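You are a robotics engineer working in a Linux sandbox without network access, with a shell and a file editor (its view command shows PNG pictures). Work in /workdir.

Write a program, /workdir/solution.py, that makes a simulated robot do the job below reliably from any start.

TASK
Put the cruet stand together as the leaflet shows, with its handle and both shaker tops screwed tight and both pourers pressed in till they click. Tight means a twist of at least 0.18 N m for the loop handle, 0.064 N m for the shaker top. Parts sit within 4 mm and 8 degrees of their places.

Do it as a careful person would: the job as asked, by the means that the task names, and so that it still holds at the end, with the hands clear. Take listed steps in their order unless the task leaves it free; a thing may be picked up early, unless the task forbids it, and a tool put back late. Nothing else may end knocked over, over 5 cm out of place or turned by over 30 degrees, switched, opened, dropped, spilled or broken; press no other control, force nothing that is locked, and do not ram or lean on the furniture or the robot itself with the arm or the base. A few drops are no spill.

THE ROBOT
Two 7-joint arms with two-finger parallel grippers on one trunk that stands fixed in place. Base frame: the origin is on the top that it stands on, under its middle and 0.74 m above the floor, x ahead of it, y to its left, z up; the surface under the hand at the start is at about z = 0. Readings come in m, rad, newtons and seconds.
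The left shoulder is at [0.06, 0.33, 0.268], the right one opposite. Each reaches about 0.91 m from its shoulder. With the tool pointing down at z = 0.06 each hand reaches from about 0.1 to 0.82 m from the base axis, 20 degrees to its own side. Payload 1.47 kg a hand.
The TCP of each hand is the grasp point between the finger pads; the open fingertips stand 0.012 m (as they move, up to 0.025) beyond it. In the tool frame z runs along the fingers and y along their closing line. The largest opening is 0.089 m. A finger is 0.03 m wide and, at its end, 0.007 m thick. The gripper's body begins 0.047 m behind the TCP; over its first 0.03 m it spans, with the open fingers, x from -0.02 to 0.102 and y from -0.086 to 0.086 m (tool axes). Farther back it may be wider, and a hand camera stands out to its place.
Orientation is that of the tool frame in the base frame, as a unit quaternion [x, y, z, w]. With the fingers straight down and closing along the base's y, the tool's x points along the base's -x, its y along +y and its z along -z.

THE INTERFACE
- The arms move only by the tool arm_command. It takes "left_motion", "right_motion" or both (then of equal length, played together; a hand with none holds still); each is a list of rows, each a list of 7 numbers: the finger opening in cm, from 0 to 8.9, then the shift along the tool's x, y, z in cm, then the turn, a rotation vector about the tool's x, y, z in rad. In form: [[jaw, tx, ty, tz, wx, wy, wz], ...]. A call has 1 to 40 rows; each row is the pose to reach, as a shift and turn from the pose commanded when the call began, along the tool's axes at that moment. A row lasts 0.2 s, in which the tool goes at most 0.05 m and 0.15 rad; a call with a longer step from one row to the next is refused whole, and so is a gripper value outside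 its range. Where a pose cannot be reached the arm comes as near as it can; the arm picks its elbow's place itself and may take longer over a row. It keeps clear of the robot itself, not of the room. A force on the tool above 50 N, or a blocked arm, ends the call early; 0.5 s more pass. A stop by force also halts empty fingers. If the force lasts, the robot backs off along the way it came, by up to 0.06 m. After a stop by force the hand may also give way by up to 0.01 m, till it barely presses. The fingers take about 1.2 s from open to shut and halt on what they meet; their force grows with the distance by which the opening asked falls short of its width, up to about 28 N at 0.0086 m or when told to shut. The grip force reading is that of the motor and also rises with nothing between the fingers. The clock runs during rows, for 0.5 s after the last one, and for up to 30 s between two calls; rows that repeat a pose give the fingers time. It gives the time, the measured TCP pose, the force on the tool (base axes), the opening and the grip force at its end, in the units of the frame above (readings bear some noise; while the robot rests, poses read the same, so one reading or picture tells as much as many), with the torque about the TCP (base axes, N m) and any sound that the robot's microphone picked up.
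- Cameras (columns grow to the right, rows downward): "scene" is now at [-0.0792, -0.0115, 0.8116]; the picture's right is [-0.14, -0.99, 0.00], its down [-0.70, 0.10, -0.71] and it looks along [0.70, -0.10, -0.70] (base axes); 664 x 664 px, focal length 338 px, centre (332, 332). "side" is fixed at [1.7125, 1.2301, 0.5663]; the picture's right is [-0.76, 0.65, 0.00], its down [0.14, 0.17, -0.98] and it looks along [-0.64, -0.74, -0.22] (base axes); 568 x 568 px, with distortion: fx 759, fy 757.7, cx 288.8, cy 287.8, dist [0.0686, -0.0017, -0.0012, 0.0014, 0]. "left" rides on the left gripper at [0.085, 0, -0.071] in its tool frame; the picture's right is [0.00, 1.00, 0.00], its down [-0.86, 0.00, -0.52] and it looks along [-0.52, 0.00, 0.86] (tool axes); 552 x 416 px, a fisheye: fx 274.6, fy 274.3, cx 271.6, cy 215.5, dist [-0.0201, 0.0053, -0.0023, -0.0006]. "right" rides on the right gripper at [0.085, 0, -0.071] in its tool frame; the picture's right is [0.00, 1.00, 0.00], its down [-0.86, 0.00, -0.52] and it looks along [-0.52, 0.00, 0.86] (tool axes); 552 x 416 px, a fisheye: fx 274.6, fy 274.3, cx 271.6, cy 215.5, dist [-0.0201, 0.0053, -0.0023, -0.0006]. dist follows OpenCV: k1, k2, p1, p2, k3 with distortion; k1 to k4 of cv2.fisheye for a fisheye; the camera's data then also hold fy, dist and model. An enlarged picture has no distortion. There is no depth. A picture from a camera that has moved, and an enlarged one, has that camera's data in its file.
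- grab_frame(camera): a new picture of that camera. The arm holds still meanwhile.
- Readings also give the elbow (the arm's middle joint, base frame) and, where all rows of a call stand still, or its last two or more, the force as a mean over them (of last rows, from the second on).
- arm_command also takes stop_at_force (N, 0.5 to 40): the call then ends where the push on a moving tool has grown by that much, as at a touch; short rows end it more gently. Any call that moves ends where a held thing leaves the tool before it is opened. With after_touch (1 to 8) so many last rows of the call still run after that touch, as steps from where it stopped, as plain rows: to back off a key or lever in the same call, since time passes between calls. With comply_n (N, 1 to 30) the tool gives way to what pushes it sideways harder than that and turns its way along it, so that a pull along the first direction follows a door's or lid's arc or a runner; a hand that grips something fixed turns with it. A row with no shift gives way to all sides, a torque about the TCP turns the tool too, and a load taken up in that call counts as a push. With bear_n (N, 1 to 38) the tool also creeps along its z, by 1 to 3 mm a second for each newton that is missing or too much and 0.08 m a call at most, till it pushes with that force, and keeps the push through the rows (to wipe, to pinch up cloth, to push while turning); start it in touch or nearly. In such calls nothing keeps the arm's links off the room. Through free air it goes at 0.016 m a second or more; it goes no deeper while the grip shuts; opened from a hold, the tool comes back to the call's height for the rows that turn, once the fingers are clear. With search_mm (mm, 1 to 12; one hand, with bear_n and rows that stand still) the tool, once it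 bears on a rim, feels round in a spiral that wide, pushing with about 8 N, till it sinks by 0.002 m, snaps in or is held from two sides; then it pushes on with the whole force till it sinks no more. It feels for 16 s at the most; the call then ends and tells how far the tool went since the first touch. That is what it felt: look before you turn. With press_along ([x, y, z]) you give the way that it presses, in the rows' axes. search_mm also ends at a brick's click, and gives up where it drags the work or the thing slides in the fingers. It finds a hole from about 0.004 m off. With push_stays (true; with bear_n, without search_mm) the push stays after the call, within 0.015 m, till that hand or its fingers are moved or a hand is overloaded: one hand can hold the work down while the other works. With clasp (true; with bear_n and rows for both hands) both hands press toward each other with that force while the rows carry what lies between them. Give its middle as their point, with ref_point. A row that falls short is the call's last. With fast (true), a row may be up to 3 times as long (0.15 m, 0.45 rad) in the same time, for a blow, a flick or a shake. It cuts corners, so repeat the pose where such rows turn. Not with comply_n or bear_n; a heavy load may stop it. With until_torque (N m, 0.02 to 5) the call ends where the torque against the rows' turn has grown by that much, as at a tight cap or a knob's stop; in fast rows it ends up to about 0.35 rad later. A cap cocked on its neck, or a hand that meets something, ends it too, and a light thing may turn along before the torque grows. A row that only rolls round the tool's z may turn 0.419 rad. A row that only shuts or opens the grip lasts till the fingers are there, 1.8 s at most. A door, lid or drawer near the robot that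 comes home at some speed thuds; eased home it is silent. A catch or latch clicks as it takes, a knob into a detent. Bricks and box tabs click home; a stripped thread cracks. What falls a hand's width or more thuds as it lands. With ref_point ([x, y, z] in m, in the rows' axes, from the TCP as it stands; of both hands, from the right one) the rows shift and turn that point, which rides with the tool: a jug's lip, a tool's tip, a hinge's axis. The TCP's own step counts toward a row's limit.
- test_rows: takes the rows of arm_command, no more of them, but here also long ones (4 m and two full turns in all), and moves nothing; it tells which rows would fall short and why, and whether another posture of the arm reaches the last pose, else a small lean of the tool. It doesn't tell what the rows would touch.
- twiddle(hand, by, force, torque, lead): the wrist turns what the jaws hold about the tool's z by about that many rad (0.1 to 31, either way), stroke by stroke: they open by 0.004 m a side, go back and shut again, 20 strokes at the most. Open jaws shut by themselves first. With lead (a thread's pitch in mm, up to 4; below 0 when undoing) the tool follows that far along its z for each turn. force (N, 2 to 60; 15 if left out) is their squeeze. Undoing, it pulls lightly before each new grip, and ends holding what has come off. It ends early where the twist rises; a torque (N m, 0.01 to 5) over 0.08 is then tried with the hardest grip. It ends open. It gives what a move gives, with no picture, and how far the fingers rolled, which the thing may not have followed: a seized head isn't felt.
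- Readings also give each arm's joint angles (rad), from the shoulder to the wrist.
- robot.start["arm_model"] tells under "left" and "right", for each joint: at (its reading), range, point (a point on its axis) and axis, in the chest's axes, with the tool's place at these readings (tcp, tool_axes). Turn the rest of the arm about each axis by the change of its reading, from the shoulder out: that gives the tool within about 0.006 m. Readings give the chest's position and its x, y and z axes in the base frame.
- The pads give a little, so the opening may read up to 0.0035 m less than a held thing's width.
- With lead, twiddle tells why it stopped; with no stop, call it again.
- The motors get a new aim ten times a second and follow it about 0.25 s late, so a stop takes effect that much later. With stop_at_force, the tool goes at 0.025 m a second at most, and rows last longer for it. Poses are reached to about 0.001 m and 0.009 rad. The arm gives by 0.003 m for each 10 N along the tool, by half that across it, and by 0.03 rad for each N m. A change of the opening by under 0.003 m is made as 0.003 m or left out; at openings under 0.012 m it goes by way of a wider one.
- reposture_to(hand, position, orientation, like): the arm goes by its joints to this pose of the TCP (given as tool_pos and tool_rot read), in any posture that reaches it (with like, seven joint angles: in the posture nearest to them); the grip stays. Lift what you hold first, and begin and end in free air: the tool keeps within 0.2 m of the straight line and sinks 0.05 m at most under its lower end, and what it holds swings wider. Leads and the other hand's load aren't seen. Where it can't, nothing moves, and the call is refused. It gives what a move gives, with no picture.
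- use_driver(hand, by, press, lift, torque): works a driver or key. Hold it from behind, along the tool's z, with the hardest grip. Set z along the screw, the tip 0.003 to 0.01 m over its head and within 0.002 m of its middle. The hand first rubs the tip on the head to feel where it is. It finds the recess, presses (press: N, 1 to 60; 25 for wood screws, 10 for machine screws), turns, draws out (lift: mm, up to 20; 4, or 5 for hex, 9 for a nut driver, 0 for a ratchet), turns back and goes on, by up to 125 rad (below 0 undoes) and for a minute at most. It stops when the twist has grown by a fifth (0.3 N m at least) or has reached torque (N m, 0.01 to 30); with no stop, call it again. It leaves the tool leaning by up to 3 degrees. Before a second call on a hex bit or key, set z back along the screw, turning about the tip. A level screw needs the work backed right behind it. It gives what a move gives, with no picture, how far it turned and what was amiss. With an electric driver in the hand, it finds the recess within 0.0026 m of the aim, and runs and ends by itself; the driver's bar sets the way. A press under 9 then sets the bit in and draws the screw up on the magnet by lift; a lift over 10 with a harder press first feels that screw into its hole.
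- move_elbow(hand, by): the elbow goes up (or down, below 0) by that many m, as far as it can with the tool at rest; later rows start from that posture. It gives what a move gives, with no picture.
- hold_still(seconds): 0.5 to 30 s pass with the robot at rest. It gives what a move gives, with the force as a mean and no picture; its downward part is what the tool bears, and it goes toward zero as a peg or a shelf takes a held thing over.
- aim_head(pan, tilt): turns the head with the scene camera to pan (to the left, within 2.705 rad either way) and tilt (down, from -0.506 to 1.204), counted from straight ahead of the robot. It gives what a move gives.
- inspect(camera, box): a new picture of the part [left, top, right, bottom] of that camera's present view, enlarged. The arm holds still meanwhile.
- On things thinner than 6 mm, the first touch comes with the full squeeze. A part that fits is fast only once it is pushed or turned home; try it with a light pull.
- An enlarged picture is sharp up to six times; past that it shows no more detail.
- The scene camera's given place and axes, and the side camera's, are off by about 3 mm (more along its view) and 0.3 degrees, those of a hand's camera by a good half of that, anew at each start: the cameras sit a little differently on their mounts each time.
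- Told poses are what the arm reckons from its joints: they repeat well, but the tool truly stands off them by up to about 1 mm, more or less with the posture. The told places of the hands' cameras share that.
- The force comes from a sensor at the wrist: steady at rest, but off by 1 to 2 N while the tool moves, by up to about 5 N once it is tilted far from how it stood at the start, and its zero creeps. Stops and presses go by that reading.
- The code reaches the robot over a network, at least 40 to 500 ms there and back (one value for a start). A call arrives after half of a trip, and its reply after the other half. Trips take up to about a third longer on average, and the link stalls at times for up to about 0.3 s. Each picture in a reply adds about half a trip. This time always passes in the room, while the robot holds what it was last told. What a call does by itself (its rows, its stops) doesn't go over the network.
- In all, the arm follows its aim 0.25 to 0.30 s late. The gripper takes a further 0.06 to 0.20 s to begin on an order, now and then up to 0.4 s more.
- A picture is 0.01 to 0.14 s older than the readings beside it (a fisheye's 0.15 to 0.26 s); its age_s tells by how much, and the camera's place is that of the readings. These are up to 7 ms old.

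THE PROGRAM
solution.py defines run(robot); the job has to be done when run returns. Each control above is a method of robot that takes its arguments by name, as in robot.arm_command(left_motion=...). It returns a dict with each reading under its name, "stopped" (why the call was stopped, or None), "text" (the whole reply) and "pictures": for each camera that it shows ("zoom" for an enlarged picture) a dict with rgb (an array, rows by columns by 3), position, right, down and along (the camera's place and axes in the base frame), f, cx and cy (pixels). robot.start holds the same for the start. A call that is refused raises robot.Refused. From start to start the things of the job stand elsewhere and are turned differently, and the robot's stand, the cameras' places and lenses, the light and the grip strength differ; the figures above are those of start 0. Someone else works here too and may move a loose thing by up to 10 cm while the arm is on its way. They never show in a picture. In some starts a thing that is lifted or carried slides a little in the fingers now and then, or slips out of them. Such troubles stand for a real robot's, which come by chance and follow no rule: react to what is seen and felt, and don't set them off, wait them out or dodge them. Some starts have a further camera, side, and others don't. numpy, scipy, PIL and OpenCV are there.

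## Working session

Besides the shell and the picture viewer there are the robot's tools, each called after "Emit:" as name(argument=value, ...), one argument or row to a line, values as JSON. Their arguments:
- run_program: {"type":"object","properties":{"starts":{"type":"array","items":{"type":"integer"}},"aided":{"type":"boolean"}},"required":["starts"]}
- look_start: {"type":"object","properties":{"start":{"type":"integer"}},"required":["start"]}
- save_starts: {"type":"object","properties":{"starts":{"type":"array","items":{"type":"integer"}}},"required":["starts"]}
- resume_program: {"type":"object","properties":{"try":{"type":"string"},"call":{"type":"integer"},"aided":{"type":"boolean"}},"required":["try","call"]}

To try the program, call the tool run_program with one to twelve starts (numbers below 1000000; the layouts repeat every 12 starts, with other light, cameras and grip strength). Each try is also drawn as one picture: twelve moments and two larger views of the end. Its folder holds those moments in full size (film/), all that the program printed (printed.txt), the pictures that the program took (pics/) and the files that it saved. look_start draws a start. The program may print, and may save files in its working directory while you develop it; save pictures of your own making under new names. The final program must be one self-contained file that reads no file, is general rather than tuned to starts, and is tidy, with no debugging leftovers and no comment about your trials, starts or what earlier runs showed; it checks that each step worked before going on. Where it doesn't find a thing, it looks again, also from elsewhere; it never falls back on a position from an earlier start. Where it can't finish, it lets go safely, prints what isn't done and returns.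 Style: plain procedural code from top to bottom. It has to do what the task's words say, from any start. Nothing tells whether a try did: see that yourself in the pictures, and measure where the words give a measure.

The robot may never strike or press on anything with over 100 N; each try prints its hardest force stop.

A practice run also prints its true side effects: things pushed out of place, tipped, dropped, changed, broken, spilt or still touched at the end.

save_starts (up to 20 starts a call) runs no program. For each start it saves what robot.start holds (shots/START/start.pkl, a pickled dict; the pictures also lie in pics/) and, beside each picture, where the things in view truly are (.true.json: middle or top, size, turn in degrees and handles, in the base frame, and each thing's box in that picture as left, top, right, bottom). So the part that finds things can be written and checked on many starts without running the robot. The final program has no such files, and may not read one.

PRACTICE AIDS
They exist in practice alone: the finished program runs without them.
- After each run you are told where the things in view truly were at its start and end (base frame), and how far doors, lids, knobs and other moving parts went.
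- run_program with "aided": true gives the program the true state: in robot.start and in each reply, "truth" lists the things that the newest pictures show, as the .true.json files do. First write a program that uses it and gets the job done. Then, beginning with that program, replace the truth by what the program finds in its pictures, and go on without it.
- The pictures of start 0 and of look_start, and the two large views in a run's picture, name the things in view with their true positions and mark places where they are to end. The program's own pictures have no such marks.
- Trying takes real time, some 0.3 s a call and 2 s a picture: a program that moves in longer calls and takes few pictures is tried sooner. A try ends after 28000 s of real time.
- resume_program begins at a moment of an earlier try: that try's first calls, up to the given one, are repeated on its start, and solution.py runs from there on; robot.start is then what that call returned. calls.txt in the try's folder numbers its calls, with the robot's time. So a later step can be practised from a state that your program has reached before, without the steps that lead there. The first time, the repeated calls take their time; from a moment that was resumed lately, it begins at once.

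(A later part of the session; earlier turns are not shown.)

```bash
cd /workdir; cat dev/p/2_arm.py dev/p/3_move.py
```

```text
# ---------------------------------------------------------------- arms

def call(control, **args):
    reply = getattr(state['robot'], control)(**args)
    if 'left_tool_pos' in reply:
        state['reply'] = reply
    return reply


def reading(hand, what):
    return np.array(state['reply'][f'{hand}_{what}'], float)


def measured(hand):
    """The TCP's place and the tool's axes as they read now."""
    return reading(hand, 'tool_pos') * 1000, Rotation.from_quat(reading(hand, 'tool_rot')).as_matrix()


def shoulder(hand):
    return state['model'][hand]['points'][0]


def middle_yaw(hand, place):
    """The yaw at which the last joint is in the middle of its range."""
    d = np.asarray(place, float)[..., :2] - shoulder(hand)[:2]
    return np.degrees(np.arctan2(d[..., 1], d[..., 0])) + (180 if hand == 'left' else -180)


def within_wrist(hand, poses):
    """The same poses, with their yaw counted as the wrist can take it."""
    poses = np.array(poses, float)
    middle = middle_yaw(hand, poses)
    poses[..., 3] = middle + wrap(poses[..., 3] - middle)
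    return poses


def actual(hand):
    """The hand's pose as it reads now."""
    place, axes = measured(hand)
    yaw = np.degrees(np.arctan2(-axes[0, 1], axes[1, 1]))
    near = state['pose'][hand][3]
    pitch = np.degrees(np.arctan2(axes[2, 0], -axes[2, 2]))
    return np.array([*place, near + wrap(yaw - near), pitch])


def begin(robot):
    state.update(robot=robot, reply=robot.start, model={}, pose={}, aim={}, jaw={}, held={}, failed=[],
                 camera={hand: np.zeros(3) for hand in HANDS})
    chest = np.array(robot.start['chest position']) * 1000
    chest_axes = np.array(robot.start['chest axes']).T
    for hand in HANDS:
        arm = robot.start['arm_model'][hand]
        axes = np.array(arm['axis']) @ chest_axes.T
        state['model'][hand] = dict(
            at=np.array(arm['at']), limits=np.array(arm['range']).T,
            points=np.array(arm['point']) * 1000 @ chest_axes.T + chest,
            axes=axes / np.linalg.norm(axes, axis=1, keepdims=True),
            tcp=chest_axes @ arm['tcp'] * 1000 + chest,
            tool=Rotation.from_matrix(chest_axes @ np.array(arm['tool_axes']).T).as_matrix())
        roll = np.degrees(reading(hand, 'joint angles')[6]) * (1 if hand == 'left' else -1)
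        state['pose'][hand] = np.array([0, 0, 0, middle_yaw(hand, measured(hand)[0]) + roll, 0])
        state['pose'][hand] = actual(hand)
        state['aim'][hand] = measured(hand)
        state['jaw'][hand] = min(89.0, reading(hand, 'gripper_width') * 1000)
        state['held'][hand] = None


def forward(hand, joints):
    """For rows of joint angles: the TCP, the tool's axes, and each joint's point and axis."""
    arm = state['model'][hand]
    spin, shift = np.tile(np.eye(3), (len(joints), 1, 1)), np.zeros((len(joints), 3))
    points, axes = [], []
    for j, angle in enumerate((joints - arm['at']).T[..., None, None]):
        points.append(spin @ arm['points'][j] + shift)
        axes.append(spin @ arm['axes'][j])
        skew = np.cross(np.eye(3), arm['axes'][j])
        spin = spin @ (np.eye(3) + np.sin(angle) * skew + (1 - np.cos(angle)) * skew @ skew)
        shift = points[j] - spin @ arm['points'][j]
    return spin @ arm['tcp'] + shift, spin @ arm['tool'], np.stack(points, 1), np.stack(axes, 1)


def follow(hand, joints, poses, rounds):
    """The joint angles that take the arm on to these poses by the least motion, and how far it falls short."""
    low, high = state['model'][hand]['limits']
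    wanted = tool_axes(poses)
    for left in range(rounds, -1, -1):
        tcp, tool, points, axes = forward(hand, joints)
        miss = np.hstack([poses[:, :3] - tcp, 300 * Rotation.from_matrix(wanted @ tool.transpose(0, 2, 1)).as_rotvec()])
        if left:
            gain = np.concatenate([np.cross(axes, tcp[:, None] - points), 300 * axes], 2)
            step = (gain @ np.linalg.solve(gain.transpose(0, 2, 1) @ gain + 100 * np.eye(6), miss[..., None]))[..., 0]
            step /= np.maximum(1, np.abs(step).max(1, keepdims=True) / 0.4)
            joints = np.clip(joints + step, low + 0.1, high - 0.1)
    return joints, np.linalg.norm(miss, axis=1)


def postures(hand, poses):
    """Elbow-up joint angles for these poses, and whether each pose is reached with room to spare."""
    poses = np.atleast_2d(poses)
    side = 1 if hand == 'left' else -1
    middle = middle_yaw(hand, poses)
    joints = np.tile([0, 0.1, 0, 1.8, 0, 1.2, 0], (len(poses), 1))
    joints[:, 0] = -side * np.radians(wrap(middle - 180))
    joints[:, 6] = side * np.radians(np.clip(poses[:, 3] - middle, -150, 150))
    for share in (0, 0.35, 0.7):
        joints, _ = follow(hand, joints, poses * [1, 1, 1, 1, share], 3)
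    joints, short = follow(hand, joints, poses, 6)
    return joints, (short < 0.5) & (joints[:, 3] > 0.85) & (np.abs(joints[:, 6]) < 2.7) & (joints[:, 5] > 0.2)


def arm_room(hand, joints):
    """The gap between the arm and the leaflet. The upper arm bulges to the inner side, next to the shoulder."""
    if 'leaflet' not in things:
        return np.full(len(joints), 100.0)
    _, _, points, axes = forward(hand, joints)
    upper = axes[:, 2] * np.sign(((points[:, 3] - points[:, 1]) * axes[:, 2]).sum(1, keepdims=True))
    facing = heading(np.degrees(joints[:, 0]) * (-1 if hand == 'left' else 1))
    inward = np.cross(facing, [0, 0, 1 if hand == 'left' else -1])
    balls = [points[:, 1] + a * upper + b * inward for a, b in
             ((55, 0), (55, 55), (85, 55), (115, 55), (85, 0), (115, 0), (150, 30), (190, 0), (240, 0))]
    balls += list(np.linspace(points[:, 3], points[:, 5], 8))
    return cKDTree(placed(skin('leaflet'), things['leaflet'])).query(np.array(balls))[0].min(0) - 68


def hand_boxes(opening):
    """Boxes round the gripper, as rows of x, |y| and height over the TCP, each from and to."""
    o = opening / 2
    t = 55 - np.sqrt(55 ** 2 - (o - 8.5) ** 2)
    return np.array([
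        (-15, 15, o, o + 8, t - 24.5, t - 16), (-16, 16, o, o + 15, t - 16, t + 14),
        (-13, 13, 0, o + 27, t + 14, t + 25), (-13, 13, 0, 0.8 * o + 43, t + 25, 40),
        (-13, 13, 0, 0.67 * o + 57, 40, 78), (-28, 30, 0, 52, 47, 80), (-38, 38, 0, 52, 80, 150),
        (-56, -33, 0, 17, 81, 118), (72, 107, 0, 25, 64, 100), (37, 92, 0, 20, 88, 130),
        (-45, 45, 0, 45, 150, 290)])


def hand_skin(opening):
    """Points in and on the gripper, in the tool's frame."""
    half = np.vstack([grid(*[line([a], [b], 20)[:, 0] for a, b in box.reshape(3, 2)]) for box in hand_boxes(opening)])
    return np.vstack([half * [1, 1, -1], half * [1, -1, -1]])


def room(poses, opening, points):
    """The gap between the gripper at each pose and the nearest of the points, or the floor under its body."""
    poses = np.atleast_2d(poses)
    boxes = hand_boxes(opening)
    gaps = []
    for pose in poses:
        axes = tool_axes(pose)
        local = (points - pose[:3]) @ axes * [1, 1, -1]
        local[:, 1] = np.abs(local[:, 1])
        local = local[(np.abs(local - [25, 0, 130]) < [125, 130, 200]).all(1)][:, None]
        outside = np.maximum(np.maximum(boxes[:, 0::2] - local, local - boxes[:, 1::2]), 0)
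        low = pose[2] + np.minimum(boxes[5:, 0] * axes[2, 0], boxes[5:, 1] * axes[2, 0]) - boxes[5:, 4] * axes[2, 2]
        gaps.append(min(np.sqrt((outside ** 2).sum(-1).min(initial=40 ** 2)), low.min() - TRAY_FLOOR))
    return np.array(gaps)


def merit(hand, poses, opening, points, lift=112):
    """The least gap on the way straight down to each pose; -100 where the arm does not reach or has failed before."""
    poses = np.atleast_2d(poses)
    gaps = np.full(len(poses), 40.0)
    for height in (0, max(lift - 14, 30)):
        joints, good = postures(hand, raised(poses, height))
        gaps = np.minimum(gaps, np.where(good, arm_room(hand, joints), -100))
    for failed in state['failed']:
        gaps[np.abs(poses - failed).max(1) < 15] = -100
    for height in np.arange(0, lift + 1, 14):
        good = gaps > 0
        gaps[good] = np.minimum(gaps[good], room(raised(poses[good], height), opening, points))
    return gaps


# ---------------------------------------------------------------- moves

def send(hand, poses, **options):
    """Plays the poses as one call, and keeps track of the pose that the arm has been told."""
    poses = np.atleast_2d(poses)
    place, axes = state['aim'][hand]
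    turns = Rotation.from_matrix(axes.T @ tool_axes(poses)).as_rotvec()
    rows = np.hstack([np.full((len(poses), 1), state['jaw'][hand] / 10), (poses[:, :3] - place) @ axes / 10, turns])
    stopped = call('arm_command', **{f'{hand}_motion': rows.tolist()}, **options)['stopped']
    state['pose'][hand] = poses[-1]
    state['aim'][hand] = poses[-1, :3], tool_axes(poses[-1])
    if stopped:
        state['pose'][hand] = poses[len(poses) // 2]
        state['pose'][hand] = actual(hand)
        state['aim'][hand] = measured(hand)
    if state['held'][hand] and state['jaw'][hand] == 0 and reading(hand, 'gripper_width') < 0.002:
        raise RuntimeError(f'the {state["held"][hand][0]} has slipped out of the fingers')
    return stopped


def move(hand, goal, step=35, swing=8, **options):
    """Goes to the goal, or along a list of them, by at most step mm and swing degrees a row.

    Returns why it stopped, if it did.
    """
    corners = np.vstack([state['pose'][hand], goal])
    spans = np.diff(corners, axis=0)
    rows = np.maximum(np.linalg.norm(spans[:, :3], axis=1) / step, np.linalg.norm(spans[:, 3:], axis=1) / swing)
    rows = np.cumsum(np.append(0, rows + 1e-9))
    ticks = np.linspace(0, rows[-1], int(np.ceil(rows[-1])) + 1)[1:]
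    poses = np.column_stack([np.interp(ticks, rows, column) for column in corners.T])
    while len(poses):
        count = min(39, 1 + np.argmax(np.append(np.abs(poses[1:, 3] - state['pose'][hand][3]) > 185, True)))
        stopped = send(hand, np.vstack([poses[:count], poses[count - 1]]), **options)
        if stopped:
            return stopped
        poses = poses[count:]
    return None


def glide(hand, goal, step=35, swing=8):
    """A move through free air. Where the hand ends tells how far off the told pose has crept."""
    stopped = move(hand, goal, step, swing)
    place, axes = measured(hand)
    aim_place, aim_axes = state['aim'][hand]
    off = np.linalg.norm(place - aim_place)
    share = 1 if off > 1.5 else 0.3
    twist = Rotation.from_matrix(axes @ aim_axes.T).as_rotvec()
    state['aim'][hand] = aim_place + share * (place - aim_place), Rotation.from_rotvec(share * twist).as_matrix() @ aim_axes
    if stopped or off > 25:
        state['pose'][hand] = actual(hand)
        raise RuntimeError(f'the {hand} hand did not get where it should: {stopped or "it fell short"}')
    if off > 1.5:
        move(hand, state['pose'][hand])


def set_jaws(hand, opening):
    """Opens or shuts the fingers; returns the opening that they reach."""
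    state['jaw'][hand] = opening
    call('arm_command', **{f'{hand}_motion': [[opening / 10, 0, 0, 0, 0, 0, 0]] * 2})
    return reading(hand, 'gripper_width') * 1000


def push(hand, force, rest):
    """Presses till the force on the tool reads about that much more than at rest."""
    for _ in range(5):
        lack = force - (reading(hand, 'ft_force') - rest)
        if abs(lack[2]) < 1.2 and np.abs(lack[:2]).max() < 2:
            break
        move(hand, state['pose'][hand] - [*np.clip(lack * [0.25, 0.25, 0.65], -9, 9), 0, 0], step=4)


def routes(hand, start, goal):
    """Level ways from start to goal: straight or bent, with the hand turning early, late or all along."""
    t = np.linspace(0, 1, 48)[:, None]
    early, late = np.minimum(2 * t, 1), np.maximum(2 * t - 1, 0)
    across = np.cross([0, 0, 1], goal[:3] - start[:3])[:2] / max(np.linalg.norm(goal[:2] - start[:2]), 1)
    half = (start[:2] + goal[:2]) / 2
    hub = (shoulder(hand) - 480 * heading(middle_yaw(hand, half)))[:2]
    ways = []
    for bend in [half + side * across for side in (0, 50, -50, 110, -110)] + [hub]:
        for share in (t, early, late, np.clip(3 * t - 1, 0, 1)):
            way = start + share * (goal - start)
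            way[:, :2] = start[:2] + early * (bend - start[:2]) + late * (goal[:2] - bend)
            ways.append(way)
            if not state['held'][hand] or start[4] * goal[4] < -100:
                ways.append(np.hstack([way[:, :4], start[4] * np.maximum(1 - 3 * t, 0) + goal[4] * np.maximum(3 * t - 2, 0)]))
    return np.array(ways)


def clear_heights(hand, ways):
    """How high the hand has to be along each way, for itself and its load to pass over everything."""
    held = state['held'][hand]
    other = HANDS[hand == 'left']
    points = np.vstack([obstacles(held and held[0]), placed(circle(60, 500), [*state['pose'][other][:3], 0, 0])])
    corner, cell = np.array([-200, -1100]), 4
    heights = np.full((350, 550), DISH_FLOOR, np.float32)
    np.maximum.at(heights, tuple(((points[:, :2] - corner) // cell).astype(int).T), points[:, 2])
    heights = cv2.dilate(heights, cv2.getStructuringElement(cv2.MORPH_ELLIPSE, (7, 7)))
    body = hand_skin(max(state['jaw'][hand], reading(hand, 'gripper_width') * 1000))
    if held:
        body = np.vstack([body, skin(held[0])[::3] @ held[2].T + held[1]])
    needs = []
    for way in ways:
        swept = body @ tool_axes(way).transpose(0, 2, 1)
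        cells = np.clip((swept[..., :2] + way[:, None, :2] - corner) // cell, 0, np.array(heights.shape) - 1).astype(int)
        needs.append((heights[cells[..., 0], cells[..., 1]] - swept[..., 2]).max(1) + 18)
    return np.array(needs)


def plan_way(hand, goal):
    """The lowest way to the goal that clears everything, and by how much the arm fails on it."""
    start = state['pose'][hand]
    ways = routes(hand, start, goal)
    needs = clear_heights(hand, ways)
    lengths = np.linalg.norm(np.diff(ways[..., :2], axis=1), axis=2).sum(1)
    count = ways.shape[1]
    if not state['held'][hand]:
        needs[:, count // 4:-count // 4] = np.maximum(needs[:, count // 4:-count // 4], np.minimum(170, lengths[:, None]))
    needs[:, 0], needs[:, -1] = np.maximum(needs[:, 0], start[2]), np.maximum(needs[:, -1], goal[2])
    ramps = np.maximum(np.abs(np.arange(count)[:, None] - np.arange(count)) - 1, 0) * 12
    needs = (needs[:, None] - ramps).max(2)
    ways[..., 2] = np.minimum(np.maximum.accumulate(needs, 1), np.maximum.accumulate(needs[:, ::-1], 1)[:, ::-1])
    ways = np.concatenate([np.linspace(start, ways[:, 0], 4, axis=1), ways, np.linspace(ways[:, -1], goal, 4, axis=1)], 1)
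    joints = [np.tile(reading(hand, 'joint angles'), (len(ways), 1))]
    faults = np.zeros(len(ways))
    for poses in ways.transpose(1, 0, 2):
        angles, short = follow(hand, joints[-1], poses, 2)
        faults = np.max([faults, short - 2, 50 * (np.abs(angles - joints[-1]).max(1) - 0.6)], 0)
        joints.append(angles)
    joints = np.array(joints)
    gaps = arm_room(hand, joints.reshape(-1, 7)).reshape(joints.shape[:2])
    faults = np.maximum(faults, np.minimum(gaps[0], 0) - gaps.min(0))
    strain = 60 * np.maximum(0.9 - joints[..., 3].min(0), 0) + 3 * np.maximum(12 - gaps.min(0), 0)
    strain += 60 * np.maximum(np.abs(joints[-1, :, 2]) - 0.4, 0) + 100 * np.maximum(0.3 - joints[..., 5].min(0), 0)
    best = np.argmin(ways[..., 2].mean(1) + lengths / 10 + strain + 50 * faults)
    state['expected'] = joints[-1, best], gaps[:, best].min()
    return ways[best], faults[best]


def travel(hand, goal):
    """Takes the hand over everything to the goal. An elbow that has wandered is raised first."""
    goal = np.asarray(goal, float)
    if np.abs(goal - state['pose'][hand]).max() < 12:
        return glide(hand, goal)
    way, fault = plan_way(hand, goal)
    if abs(reading(hand, 'joint angles')[2]) > (0.15 if fault > 0 else 0.5):
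        call('move_elbow', hand=hand, by=0.2)
        way, fault = plan_way(hand, goal)
    if fault > 6:
        state['failed'].append(state.get('chosen', goal))
        raise RuntimeError(f'the {hand} hand has no way to where it should go')
    glide(hand, way, 25 if state['held'][hand] else 45)


def station(hand, y):
    """A pose high over the table, from which the hand's camera looks down on it."""
    side = 1 if hand == 'left' else -1
    return np.array([470, y * side, 340, 180 * side, 15.0])


def park(hand):
    if np.abs(state['pose'][hand] - station(hand, 480)).max() > 5:
        travel(hand, station(hand, 480))


def use(hand):
    """Gets the other hand out of the way."""
    park(HANDS[hand == 'left'])
```

```bash
cd /workdir; cat dev/p/4_see.py dev/p/5_find.py; cat /tmp/surv.py
```

```text
# ---------------------------------------------------------------- outlines and how well a picture shows them

def rim(radius, z, front, back=None, x=0.0, y=0.0):
    """A round edge. It shows where the face `front` is turned to the eye, and the face `back` away from it.

    A face is given by its normal: 0 outward, 90 up, 180 inward. An edge is a set of rows, each with a point,
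    the edge's direction, an offset across the line of sight, and two normals that must face the eye.
    """
    out = circle(radius, 0, step=2 + radius / 10) / radius
    normals = [out * np.cos(a) + [0, 0, np.sin(a)] for a in np.radians([front, front if back is None else back + 180])]
    return np.hstack([out * radius + [x, y, z], np.cross([0, 0, 1], out), 0 * out[:, :1], *normals])


def ridge(a, b, normal=(0, 0, 1), offset=0.0, step=3):
    """A straight edge from a to b."""
    points, along = line(a, b, step), np.subtract(b, a) / np.linalg.norm(np.subtract(b, a))
    return np.array([[*p, *along, offset, *normal, *normal] for p in (points[1:] + points[:-1]) / 2])


def ridges(corners, step=3):
    return np.vstack([ridge(a, b, step=step) for a, b in zip(corners, corners[1:])])


def flanks(radius, a, b):
    """The two outlines of a round bar from a to b; a and b may be plain heights on the axis."""
    a, b = [p if np.ndim(p) else (0, 0, p) for p in (a, b)]
    return np.vstack([ridge(a, b, (0, 0, 0), side * radius) for side in (1, -1)])


LOOP = heading(np.arange(-150, 151, 10))[:, ::-1] * 20.5 + [0, 0, 71.5]
EDGES = {
    'dish': [rim(82.6, 12, 90), rim(79.6, 12, 90), rim(77.7, 6, 180)],
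    'post': [ridges(frame((4, 4), 73), 1)] + [
        ridge(p + [0, 0, 30], p + [0, 0, 72], p / 8) for p in frame((4, 4), 0)[1:]],
    'carrier': [ridges(frame((8.9, 8.9), 66.4), 2), ridges(frame((4.5, 4.5), 66.4), 2)] + [
        rim(r - inward, z, face, None, x, y) for x, y, r in RINGS.values()
        for inward, z, face in ((0, 33, 90), (2.4, 33, 90), (0, 24.8, 0), (2.3, 24.8, 180))],
    'handle': [flanks(4, a, b) for a, b in zip(LOOP, LOOP[1:])] + [flanks(7.9, 0, 46), rim(7.9, 0, 0), rim(7.9, 0, -90)],
    'mount': [flanks(12.5, 1, 15), rim(12.5, 0, 0), rim(12.6, 16.8, 90), rim(9.3, 16.8, 90)],
    'cruet': [flanks(21, 2, 66), rim(20.5, 0, 0), rim(21, 22.3, 0), rim(21.2, 60.5, 0), rim(20.8, 68.7, 180, 90),
              rim(14.9, 76.3, 90), rim(10.5, 96, 90), rim(10.5, 110, 90), flanks(10.4, 97, 109), flanks(7, 97, 109)],
    'shaker': [flanks(16.1, 2, 48), rim(15.2, 0, 0), rim(16.1, 12.6, 0), rim(16.1, 49.8, 0), rim(16.1, 49.6, 90, 0),
               rim(14.1, 47.4, 90), rim(12, 50.2, 90), rim(12.1, 60.2, 90), flanks(12, 51, 60)],
    'holder': [flanks(13.9, 0, 52), rim(13.8, 0, 0), rim(14, 52, 0), rim(14, 52, 90, 0), rim(13.8, 0, -90, 0)],
    'top': [flanks(16, 0, 13), rim(16, 0, 0), rim(16, 13.5, 0), rim(16, 13.5, 70, 0), rim(16, 0, -90, 0), rim(13, 0, -90)],
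    'pourer': [flanks(6.7, 0, 11), flanks(11.9, 12, 23), flanks(3.2, 28, 37), flanks(2.7, 37, 45), flanks(2.1, 45, 54),
               rim(6.3, 0, 0), rim(6.3, 0, -90, 0), rim(11.8, 12, 0), rim(11.8, 12, -90, 0), rim(11.8, 23.4, 0),
               rim(11.8, 23.4, 75, 0)],
    'socket': [rim(11.5, 12, 90), rim(7.5, 12, 90), rim(11.5, 0, 0)],
    'tray': [ridges(frame(TRAY_HALF, 18), 12)],
    'leaflet': [ridges([(97, -210, 0), (97, 210, 0), (-53, 210, 265), (-53, -210, 265), (97, -210, 0)], 12),
                ridges([(60, -210, 0), (-96, -210, 0), (-96, 210, 0), (60, 210, 0)], 12)],
}
# Where the coloured things show their colour, and that colour as logarithms of red/green, green/blue and brightness.
PAINT = {
    'cruet': [rim(21, 30, 0), rim(21, 42, 0), rim(9, 74, 90)], 'shaker': [rim(16, 20, 0), rim(16, 27, 0)],
    'holder': [rim(14, 6, 0), rim(14, 16, 0), rim(14, 26, 0)], 'top': [rim(8, 17, 90), rim(8, 0, -90), rim(16, 7, 0)],
    'pourer': [rim(12, 18, 0), rim(7, 6, 0), rim(9, 25, 90)],
}
COLOUR = {'oil': (0.18, 1.15, 4.5), 'vinegar': (0.8, 0, 4.1), 'salt': (0.04, 0.13, 5), 'pepper': (0.15, 0.27, 3.6),
          'holder': (-0.42, -0.2, 3.8), 'top': (0.03, 0.12, 4.7), 'pourer': (0.03, 0.08, 3.9)}


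def edges(name):
    return np.vstack(EDGES[shape(name)])


def project(view, points):
    """Columns and rows of the points in the picture."""
    seen = (points - view['eye']) @ view['axes']
    depth = np.maximum(seen[..., 2], 1)
    return view['f'] * seen[..., 0] / depth + view['cx'], view['f'] * seen[..., 1] / depth + view['cy']


def prepare(picture):
    """A picture with its camera in mm, its colours, and its edges as thin lines that carry their doubled direction."""
    rgb = picture['rgb'].astype(np.float32)
    tone = cv2.GaussianBlur(np.sqrt(rgb + 8), (0, 0), 1.0)
    gx, gy = cv2.Sobel(tone, -1, 1, 0), cv2.Sobel(tone, -1, 0, 1)
    strength = gx ** 2 + gy ** 2
    channel = strength.argmax(2)[..., None]
    dx, dy = [(1000 * np.take_along_axis(g, channel, 2)[..., 0]).astype(np.int16) for g in (gx, gy)]
    thin = cv2.Canny(dx, dy, 0, 0, L2gradient=True) > 0
    strength = strength.sum(2)
    weight = thin / (strength + 25 * np.percentile(strength, 30) + 0.5)
    lines = np.dstack([(gx ** 2 - gy ** 2).sum(2), 2 * (gx * gy).sum(2)]) * weight[..., None]
    colour = 2 * np.log(tone) @ np.array([[1, 0, 1 / 3], [-1, 1, 1 / 3], [0, -1, 1 / 3]], np.float32)
    return dict(rgb=rgb, colour=colour, lines={0: lines.astype(np.float32)}, eye=1000 * np.array(picture['position']),
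                axes=np.array([picture[k] for k in ('right', 'down', 'along')]).T,
                f=picture['f'], cx=picture['cx'], cy=picture['cy'])


def sample(image, columns, rows):
    return cv2.remap(image, columns.astype(np.float32), rows.astype(np.float32), cv2.INTER_LINEAR)


def outline(view, model, poses):
    """For each pose and edge point: its column and row, its doubled direction, and how much it shows."""
    spin = turn(poses[:, 3], poses[:, 4])
    to_camera = (view['axes'].T @ spin).astype(np.float32)
    point, along, front, back = [
        np.moveaxis((to_camera.reshape(-1, 3) @ model[:, i:i + 3].T.astype(np.float32)).reshape(len(poses), 3, -1), 1, 0)
        for i in (0, 3, 7, 10)]
    ray = point + ((poses[:, :3] - view['eye']) @ view['axes']).T[..., None].astype(np.float32)
    shows = ((ray * front).sum(0) <= 0) & ((ray * back).sum(0) <= 0)
    radius = model[:, 6].astype(np.float32)
    if radius.any():
        near = ray - along * (ray * along).sum(0)
        apart = np.maximum((near ** 2).sum(0), 1)
        shows &= apart > radius ** 2
        ray += (np.cross(along, near, axis=0) * np.sqrt(np.abs(apart - radius ** 2)) - near * radius) * (radius / apart)
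    x, y = ray[:2] / np.maximum(ray[2], 1)
    dx, dy = along[0] - x * along[2], along[1] - y * along[2]
    length = np.sqrt(dx ** 2 + dy ** 2) + 1e-6
    columns, rows = view['f'] * x + view['cx'], view['f'] * y + view['cy']
    shows &= (np.minimum(columns, rows) > 0) & (columns < view['rgb'].shape[1] - 1) & (rows < view['rgb'].shape[0] - 1)
    return columns, rows, np.stack([dy ** 2 - dx ** 2, -2 * dx * dy], -1) / length[..., None] ** 2, shows * length


def match(views, model, poses, slack):
    """For each pose, the share of the outline that the pictures show to within about slack mm."""
    found, total, shown = np.zeros((3, len(poses)))
    middles = poses[:, :3] + turn(poses[:, 3], poses[:, 4]) @ model[:, :3].mean(0)
    for view in views:
        columns, rows = project(view, middles)
        inside = np.flatnonzero(np.maximum(np.abs(columns / view['rgb'].shape[1] - 0.5), np.abs(rows / len(view['rgb']) - 0.5)) < 0.6)
        if not len(inside):
            continue
        distance = np.linalg.norm(middles - view['eye'], axis=1)
        blur = 1.4 ** max(0, round(np.log(slack * view['f'] / distance[inside].mean()) / np.log(1.4)))
        if blur not in view['lines']:
            view['lines'][blur] = cv2.GaussianBlur(view['lines'][0], (0, 0), blur) * 2.5 * blur
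        for part in np.array_split(inside, 1 + len(inside) * len(model) // 50000):
            columns, rows, direction, weight = outline(view, model, poses[part])
            fit = np.minimum(np.einsum('nmi,nmi->nm', sample(view['lines'][blur], columns, rows), direction), 1)
            found[part] += (fit * weight).sum(1) / distance[part] ** 4
            total[part] += weight.sum(1) / distance[part] ** 4
            shown[part] += weight.sum(1)
    return found / (total + 1e-20) * np.minimum(1, shown / (0.35 * len(model)))


def colours(views, name, poses):
    """The mean colour that the pictures show where the thing would show its own."""
    found, total = np.zeros((len(poses), 3)), np.full((len(poses), 1), 1e-3)
    paint = np.vstack(PAINT[shape(name)])
    spin = turn(poses[:, 3], poses[:, 4]).transpose(0, 2, 1)
    for view in views:
        ray = view['eye'] - poses[:, None, :3] - paint[:, :3] @ spin
        columns, rows, _, shows = outline(view, paint, poses)
        weight = (shows > 0) * ((ray * (paint[:, 7:10] @ spin)).sum(-1) / (ray ** 2).sum(-1) * 400) ** 2
        found += (sample(view['colour'], columns, rows) * weight[..., None]).sum(1)
        total += weight.sum(1, keepdims=True)
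    return found / total


def climb(rate, pose, moves, size, least=0.05):
    """The pose near this one that rates best. It tries mixes of the moves, in ever smaller sizes."""
    mixes = grid(*[[0, -1, 1]] * len(moves)) @ np.array(moves, float)
    for _ in range(60):
        rates = rate(pose + size * mixes, max(size, 0.35))
        pose = pose + size * mixes[np.argmax(rates)]
        if np.argmax(rates) == 0:
            size /= 2
            if size < least:
                break
    return pose, rates.max()


# ---------------------------------------------------------------- finding things

# How a kind of thing can rest, as (height of its foot, tilt, step of yaw); the usual way comes first.
RESTS = {
    'dish': [(0, 0, 360)], 'carrier': [(0, 0, 10)], 'handle': [(0, 0, 15), (8, 93, 10)],
    'cruet': [(0, 0, 360), (21, 90, 10)], 'shaker': [(0, 0, 360), (16, 90, 12)], 'holder': [(0, 0, 360), (14, 90, 12)],
    'top': [(0, 0, 360), (18, 180, 360), (16, 90, 20)], 'pourer': [(12, 90, 15), (0, 0, 360)],
    'socket': [(0, 0, 360)], 'mount': [(0, 0, 360)],
}
MIDDLE = {'cruet': 40, 'shaker': 28, 'holder': 28, 'handle': 48, 'top': 9, 'pourer': 18}


def middle(name, poses):
    poses = np.asarray(poses)
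    return poses[..., :3] + MIDDLE.get(shape(name), 10) * turn(poses[..., 3], poses[..., 4])[..., 2]


def rating(views, name, poses, slack, thin=1):
    """How well the pictures show the thing at each pose, by its outline and its colour."""
    rates = match(views, edges(name)[::thin], poses, slack)
    if name.split()[0] in COLOUR and thin == 1:
        off = np.linalg.norm((colours(views, name, poses) - COLOUR[name.split()[0]]) / [0.15, 0.3, 0.5], axis=1)
        rates -= 0.1 * np.clip(off - 1.2, 0, 3)
    return rates


def refine(views, name, pose, size, slack=0.35):
    """The best pose near this one, at the same height and tilt, and how well it rates."""
    moves = [[1, 0, 0, 0, 0], [0, 1, 0, 0, 0]]
    if 5 < pose[4] < 175 or shape(name) in ('carrier', 'handle'):
        moves.append([*np.cross(middle(name, pose) - pose[:3], [0, 0, np.radians(1.5)]), 1.5, 0])
    model = edges(name)
    pose, _ = climb(lambda poses, step: match(views, model, poses, max(step, slack)), pose, moves, size, slack / 4)
    return pose, rating(views, name, pose[None], max(slack, 0.6))[0]


def scan(views, name, places, rests, step):
    """The best rated pose in which the thing could rest at one of these places, and its rating."""
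    others = [placed(skin(n), p) for n, p in things.items() if n != name and shape(n) in MIDDLE]
    poses = []
    for height, tilt, turns in rests:
        for yaw in np.arange(0, 360, turns):
            pose = np.array([0, 0, height, yaw, tilt], float)
            pose[:2] -= middle(name, pose)[:2]
            poses.append(np.column_stack([places, floor(places), 0 * places]) + pose)
    poses = np.vstack(poses)
    size = len(edges(name))
    for thin, keep in ((size // 24 | 1, max(3000, len(poses) // 30)), (size // 70 | 1, 1500)):
        poses = poses[np.argsort(-rating(views, name, poses, step * 0.6, thin))[:keep]]
    rates = rating(views, name, poses, step * 0.6)
    if others:
        rates[cKDTree(np.vstack(others)).query(middle(name, poses))[0] < 0] = -1
    found = []
    for _ in range(6):
        best = poses[np.argmax(rates)]
        found.append(refine(views, name, best, step / 2, step / 4))
        rates[(np.linalg.norm(poses[:, :3] - best[:3], axis=1) < 2.5 * step) & (np.abs(wrap(poses[:, 3] - best[3])) < 25)] = -1
    return sorted(found, key=lambda item: -item[1])

def zoom(hand,P,size):
    p,R=measured(hand); d=(P-p)@R-[85,0,-71]; x,y,z=d[1],d@[-0.856,0,-0.517],d@[-0.517,0,0.856]
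    rr=np.hypot(x,y); th=np.arctan2(rr,z); u,v=271.6+274.6*th*x/rr,215.5+274.6*th*y/rr
    half=min(207,274.6*np.arctan(size/np.linalg.norm(d))); u=np.clip(u,half,552-half); v=np.clip(v,half,416-half)
    return call('inspect',camera=hand,box=[int(u-half),int(v-half),int(u+half),int(v+half)])
def run(robot):
    import pickle
    begin(robot); out=[]; log=open('log.txt','w')
    def keep(r,cam,tag):
        pic=r['pictures'].get('zoom') or r['pictures'][cam]
        out.append(dict(pic={k:(cv2.imencode('.png',v)[1] if k=='rgb' else v) for k,v in pic.items()},tag=tag,truth=r['truth']))
    for h in HANDS:
        travel(h,station(h,480)); print(h,state['expected'],reading(h,'joint angles'),file=log)
    for h in HANDS:
        print(reading(h,'joint angles'),reading(h,'elbow'),file=log)
        r=call('move_elbow',hand=h,by=0.2); print(r['text'],file=log)
    call('aim_head',pan=0,tilt=1.2); r=call('grab_frame',camera='scene'); keep(r,'scene','scene')
    c=r['pictures']['scene']; v=dict(eye=np.array(c['position'])*1000,axes=np.array([c[k] for k in ('right','down','along')]).T,f=c['f'],cx=c['cx'],cy=c['cy'])
    u,w=project(v,np.array([200,-80,130.])); half=c['f']*0.62; n=c['rgb'].shape
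    print(u,w,half,n,file=log)
    keep(call('inspect',camera='scene',box=[max(0,int(u-half)),max(0,int(w-half)),min(n[1],int(u+half)),min(n[0],int(w+half))]),'scene','scenezoom')
    for h in HANDS:
        sg=1 if h=='left' else -1
        for y in (100,290,480):
            travel(h,station(h,y)); print(h,state['expected'],reading(h,'joint angles'),file=log)
            for dx,dy in ((-100,-125),(-100,125),(100,-125),(100,125)):
                keep(zoom(h,np.array([555+dx,sg*y+dy,0.]),140),h,(h,y,dx,dy))
            keep(zoom(h,np.array([555,sg*y,0.]),260),h,(h,y,0,0))
    pickle.dump(out,open('survey.pkl','wb'))
```

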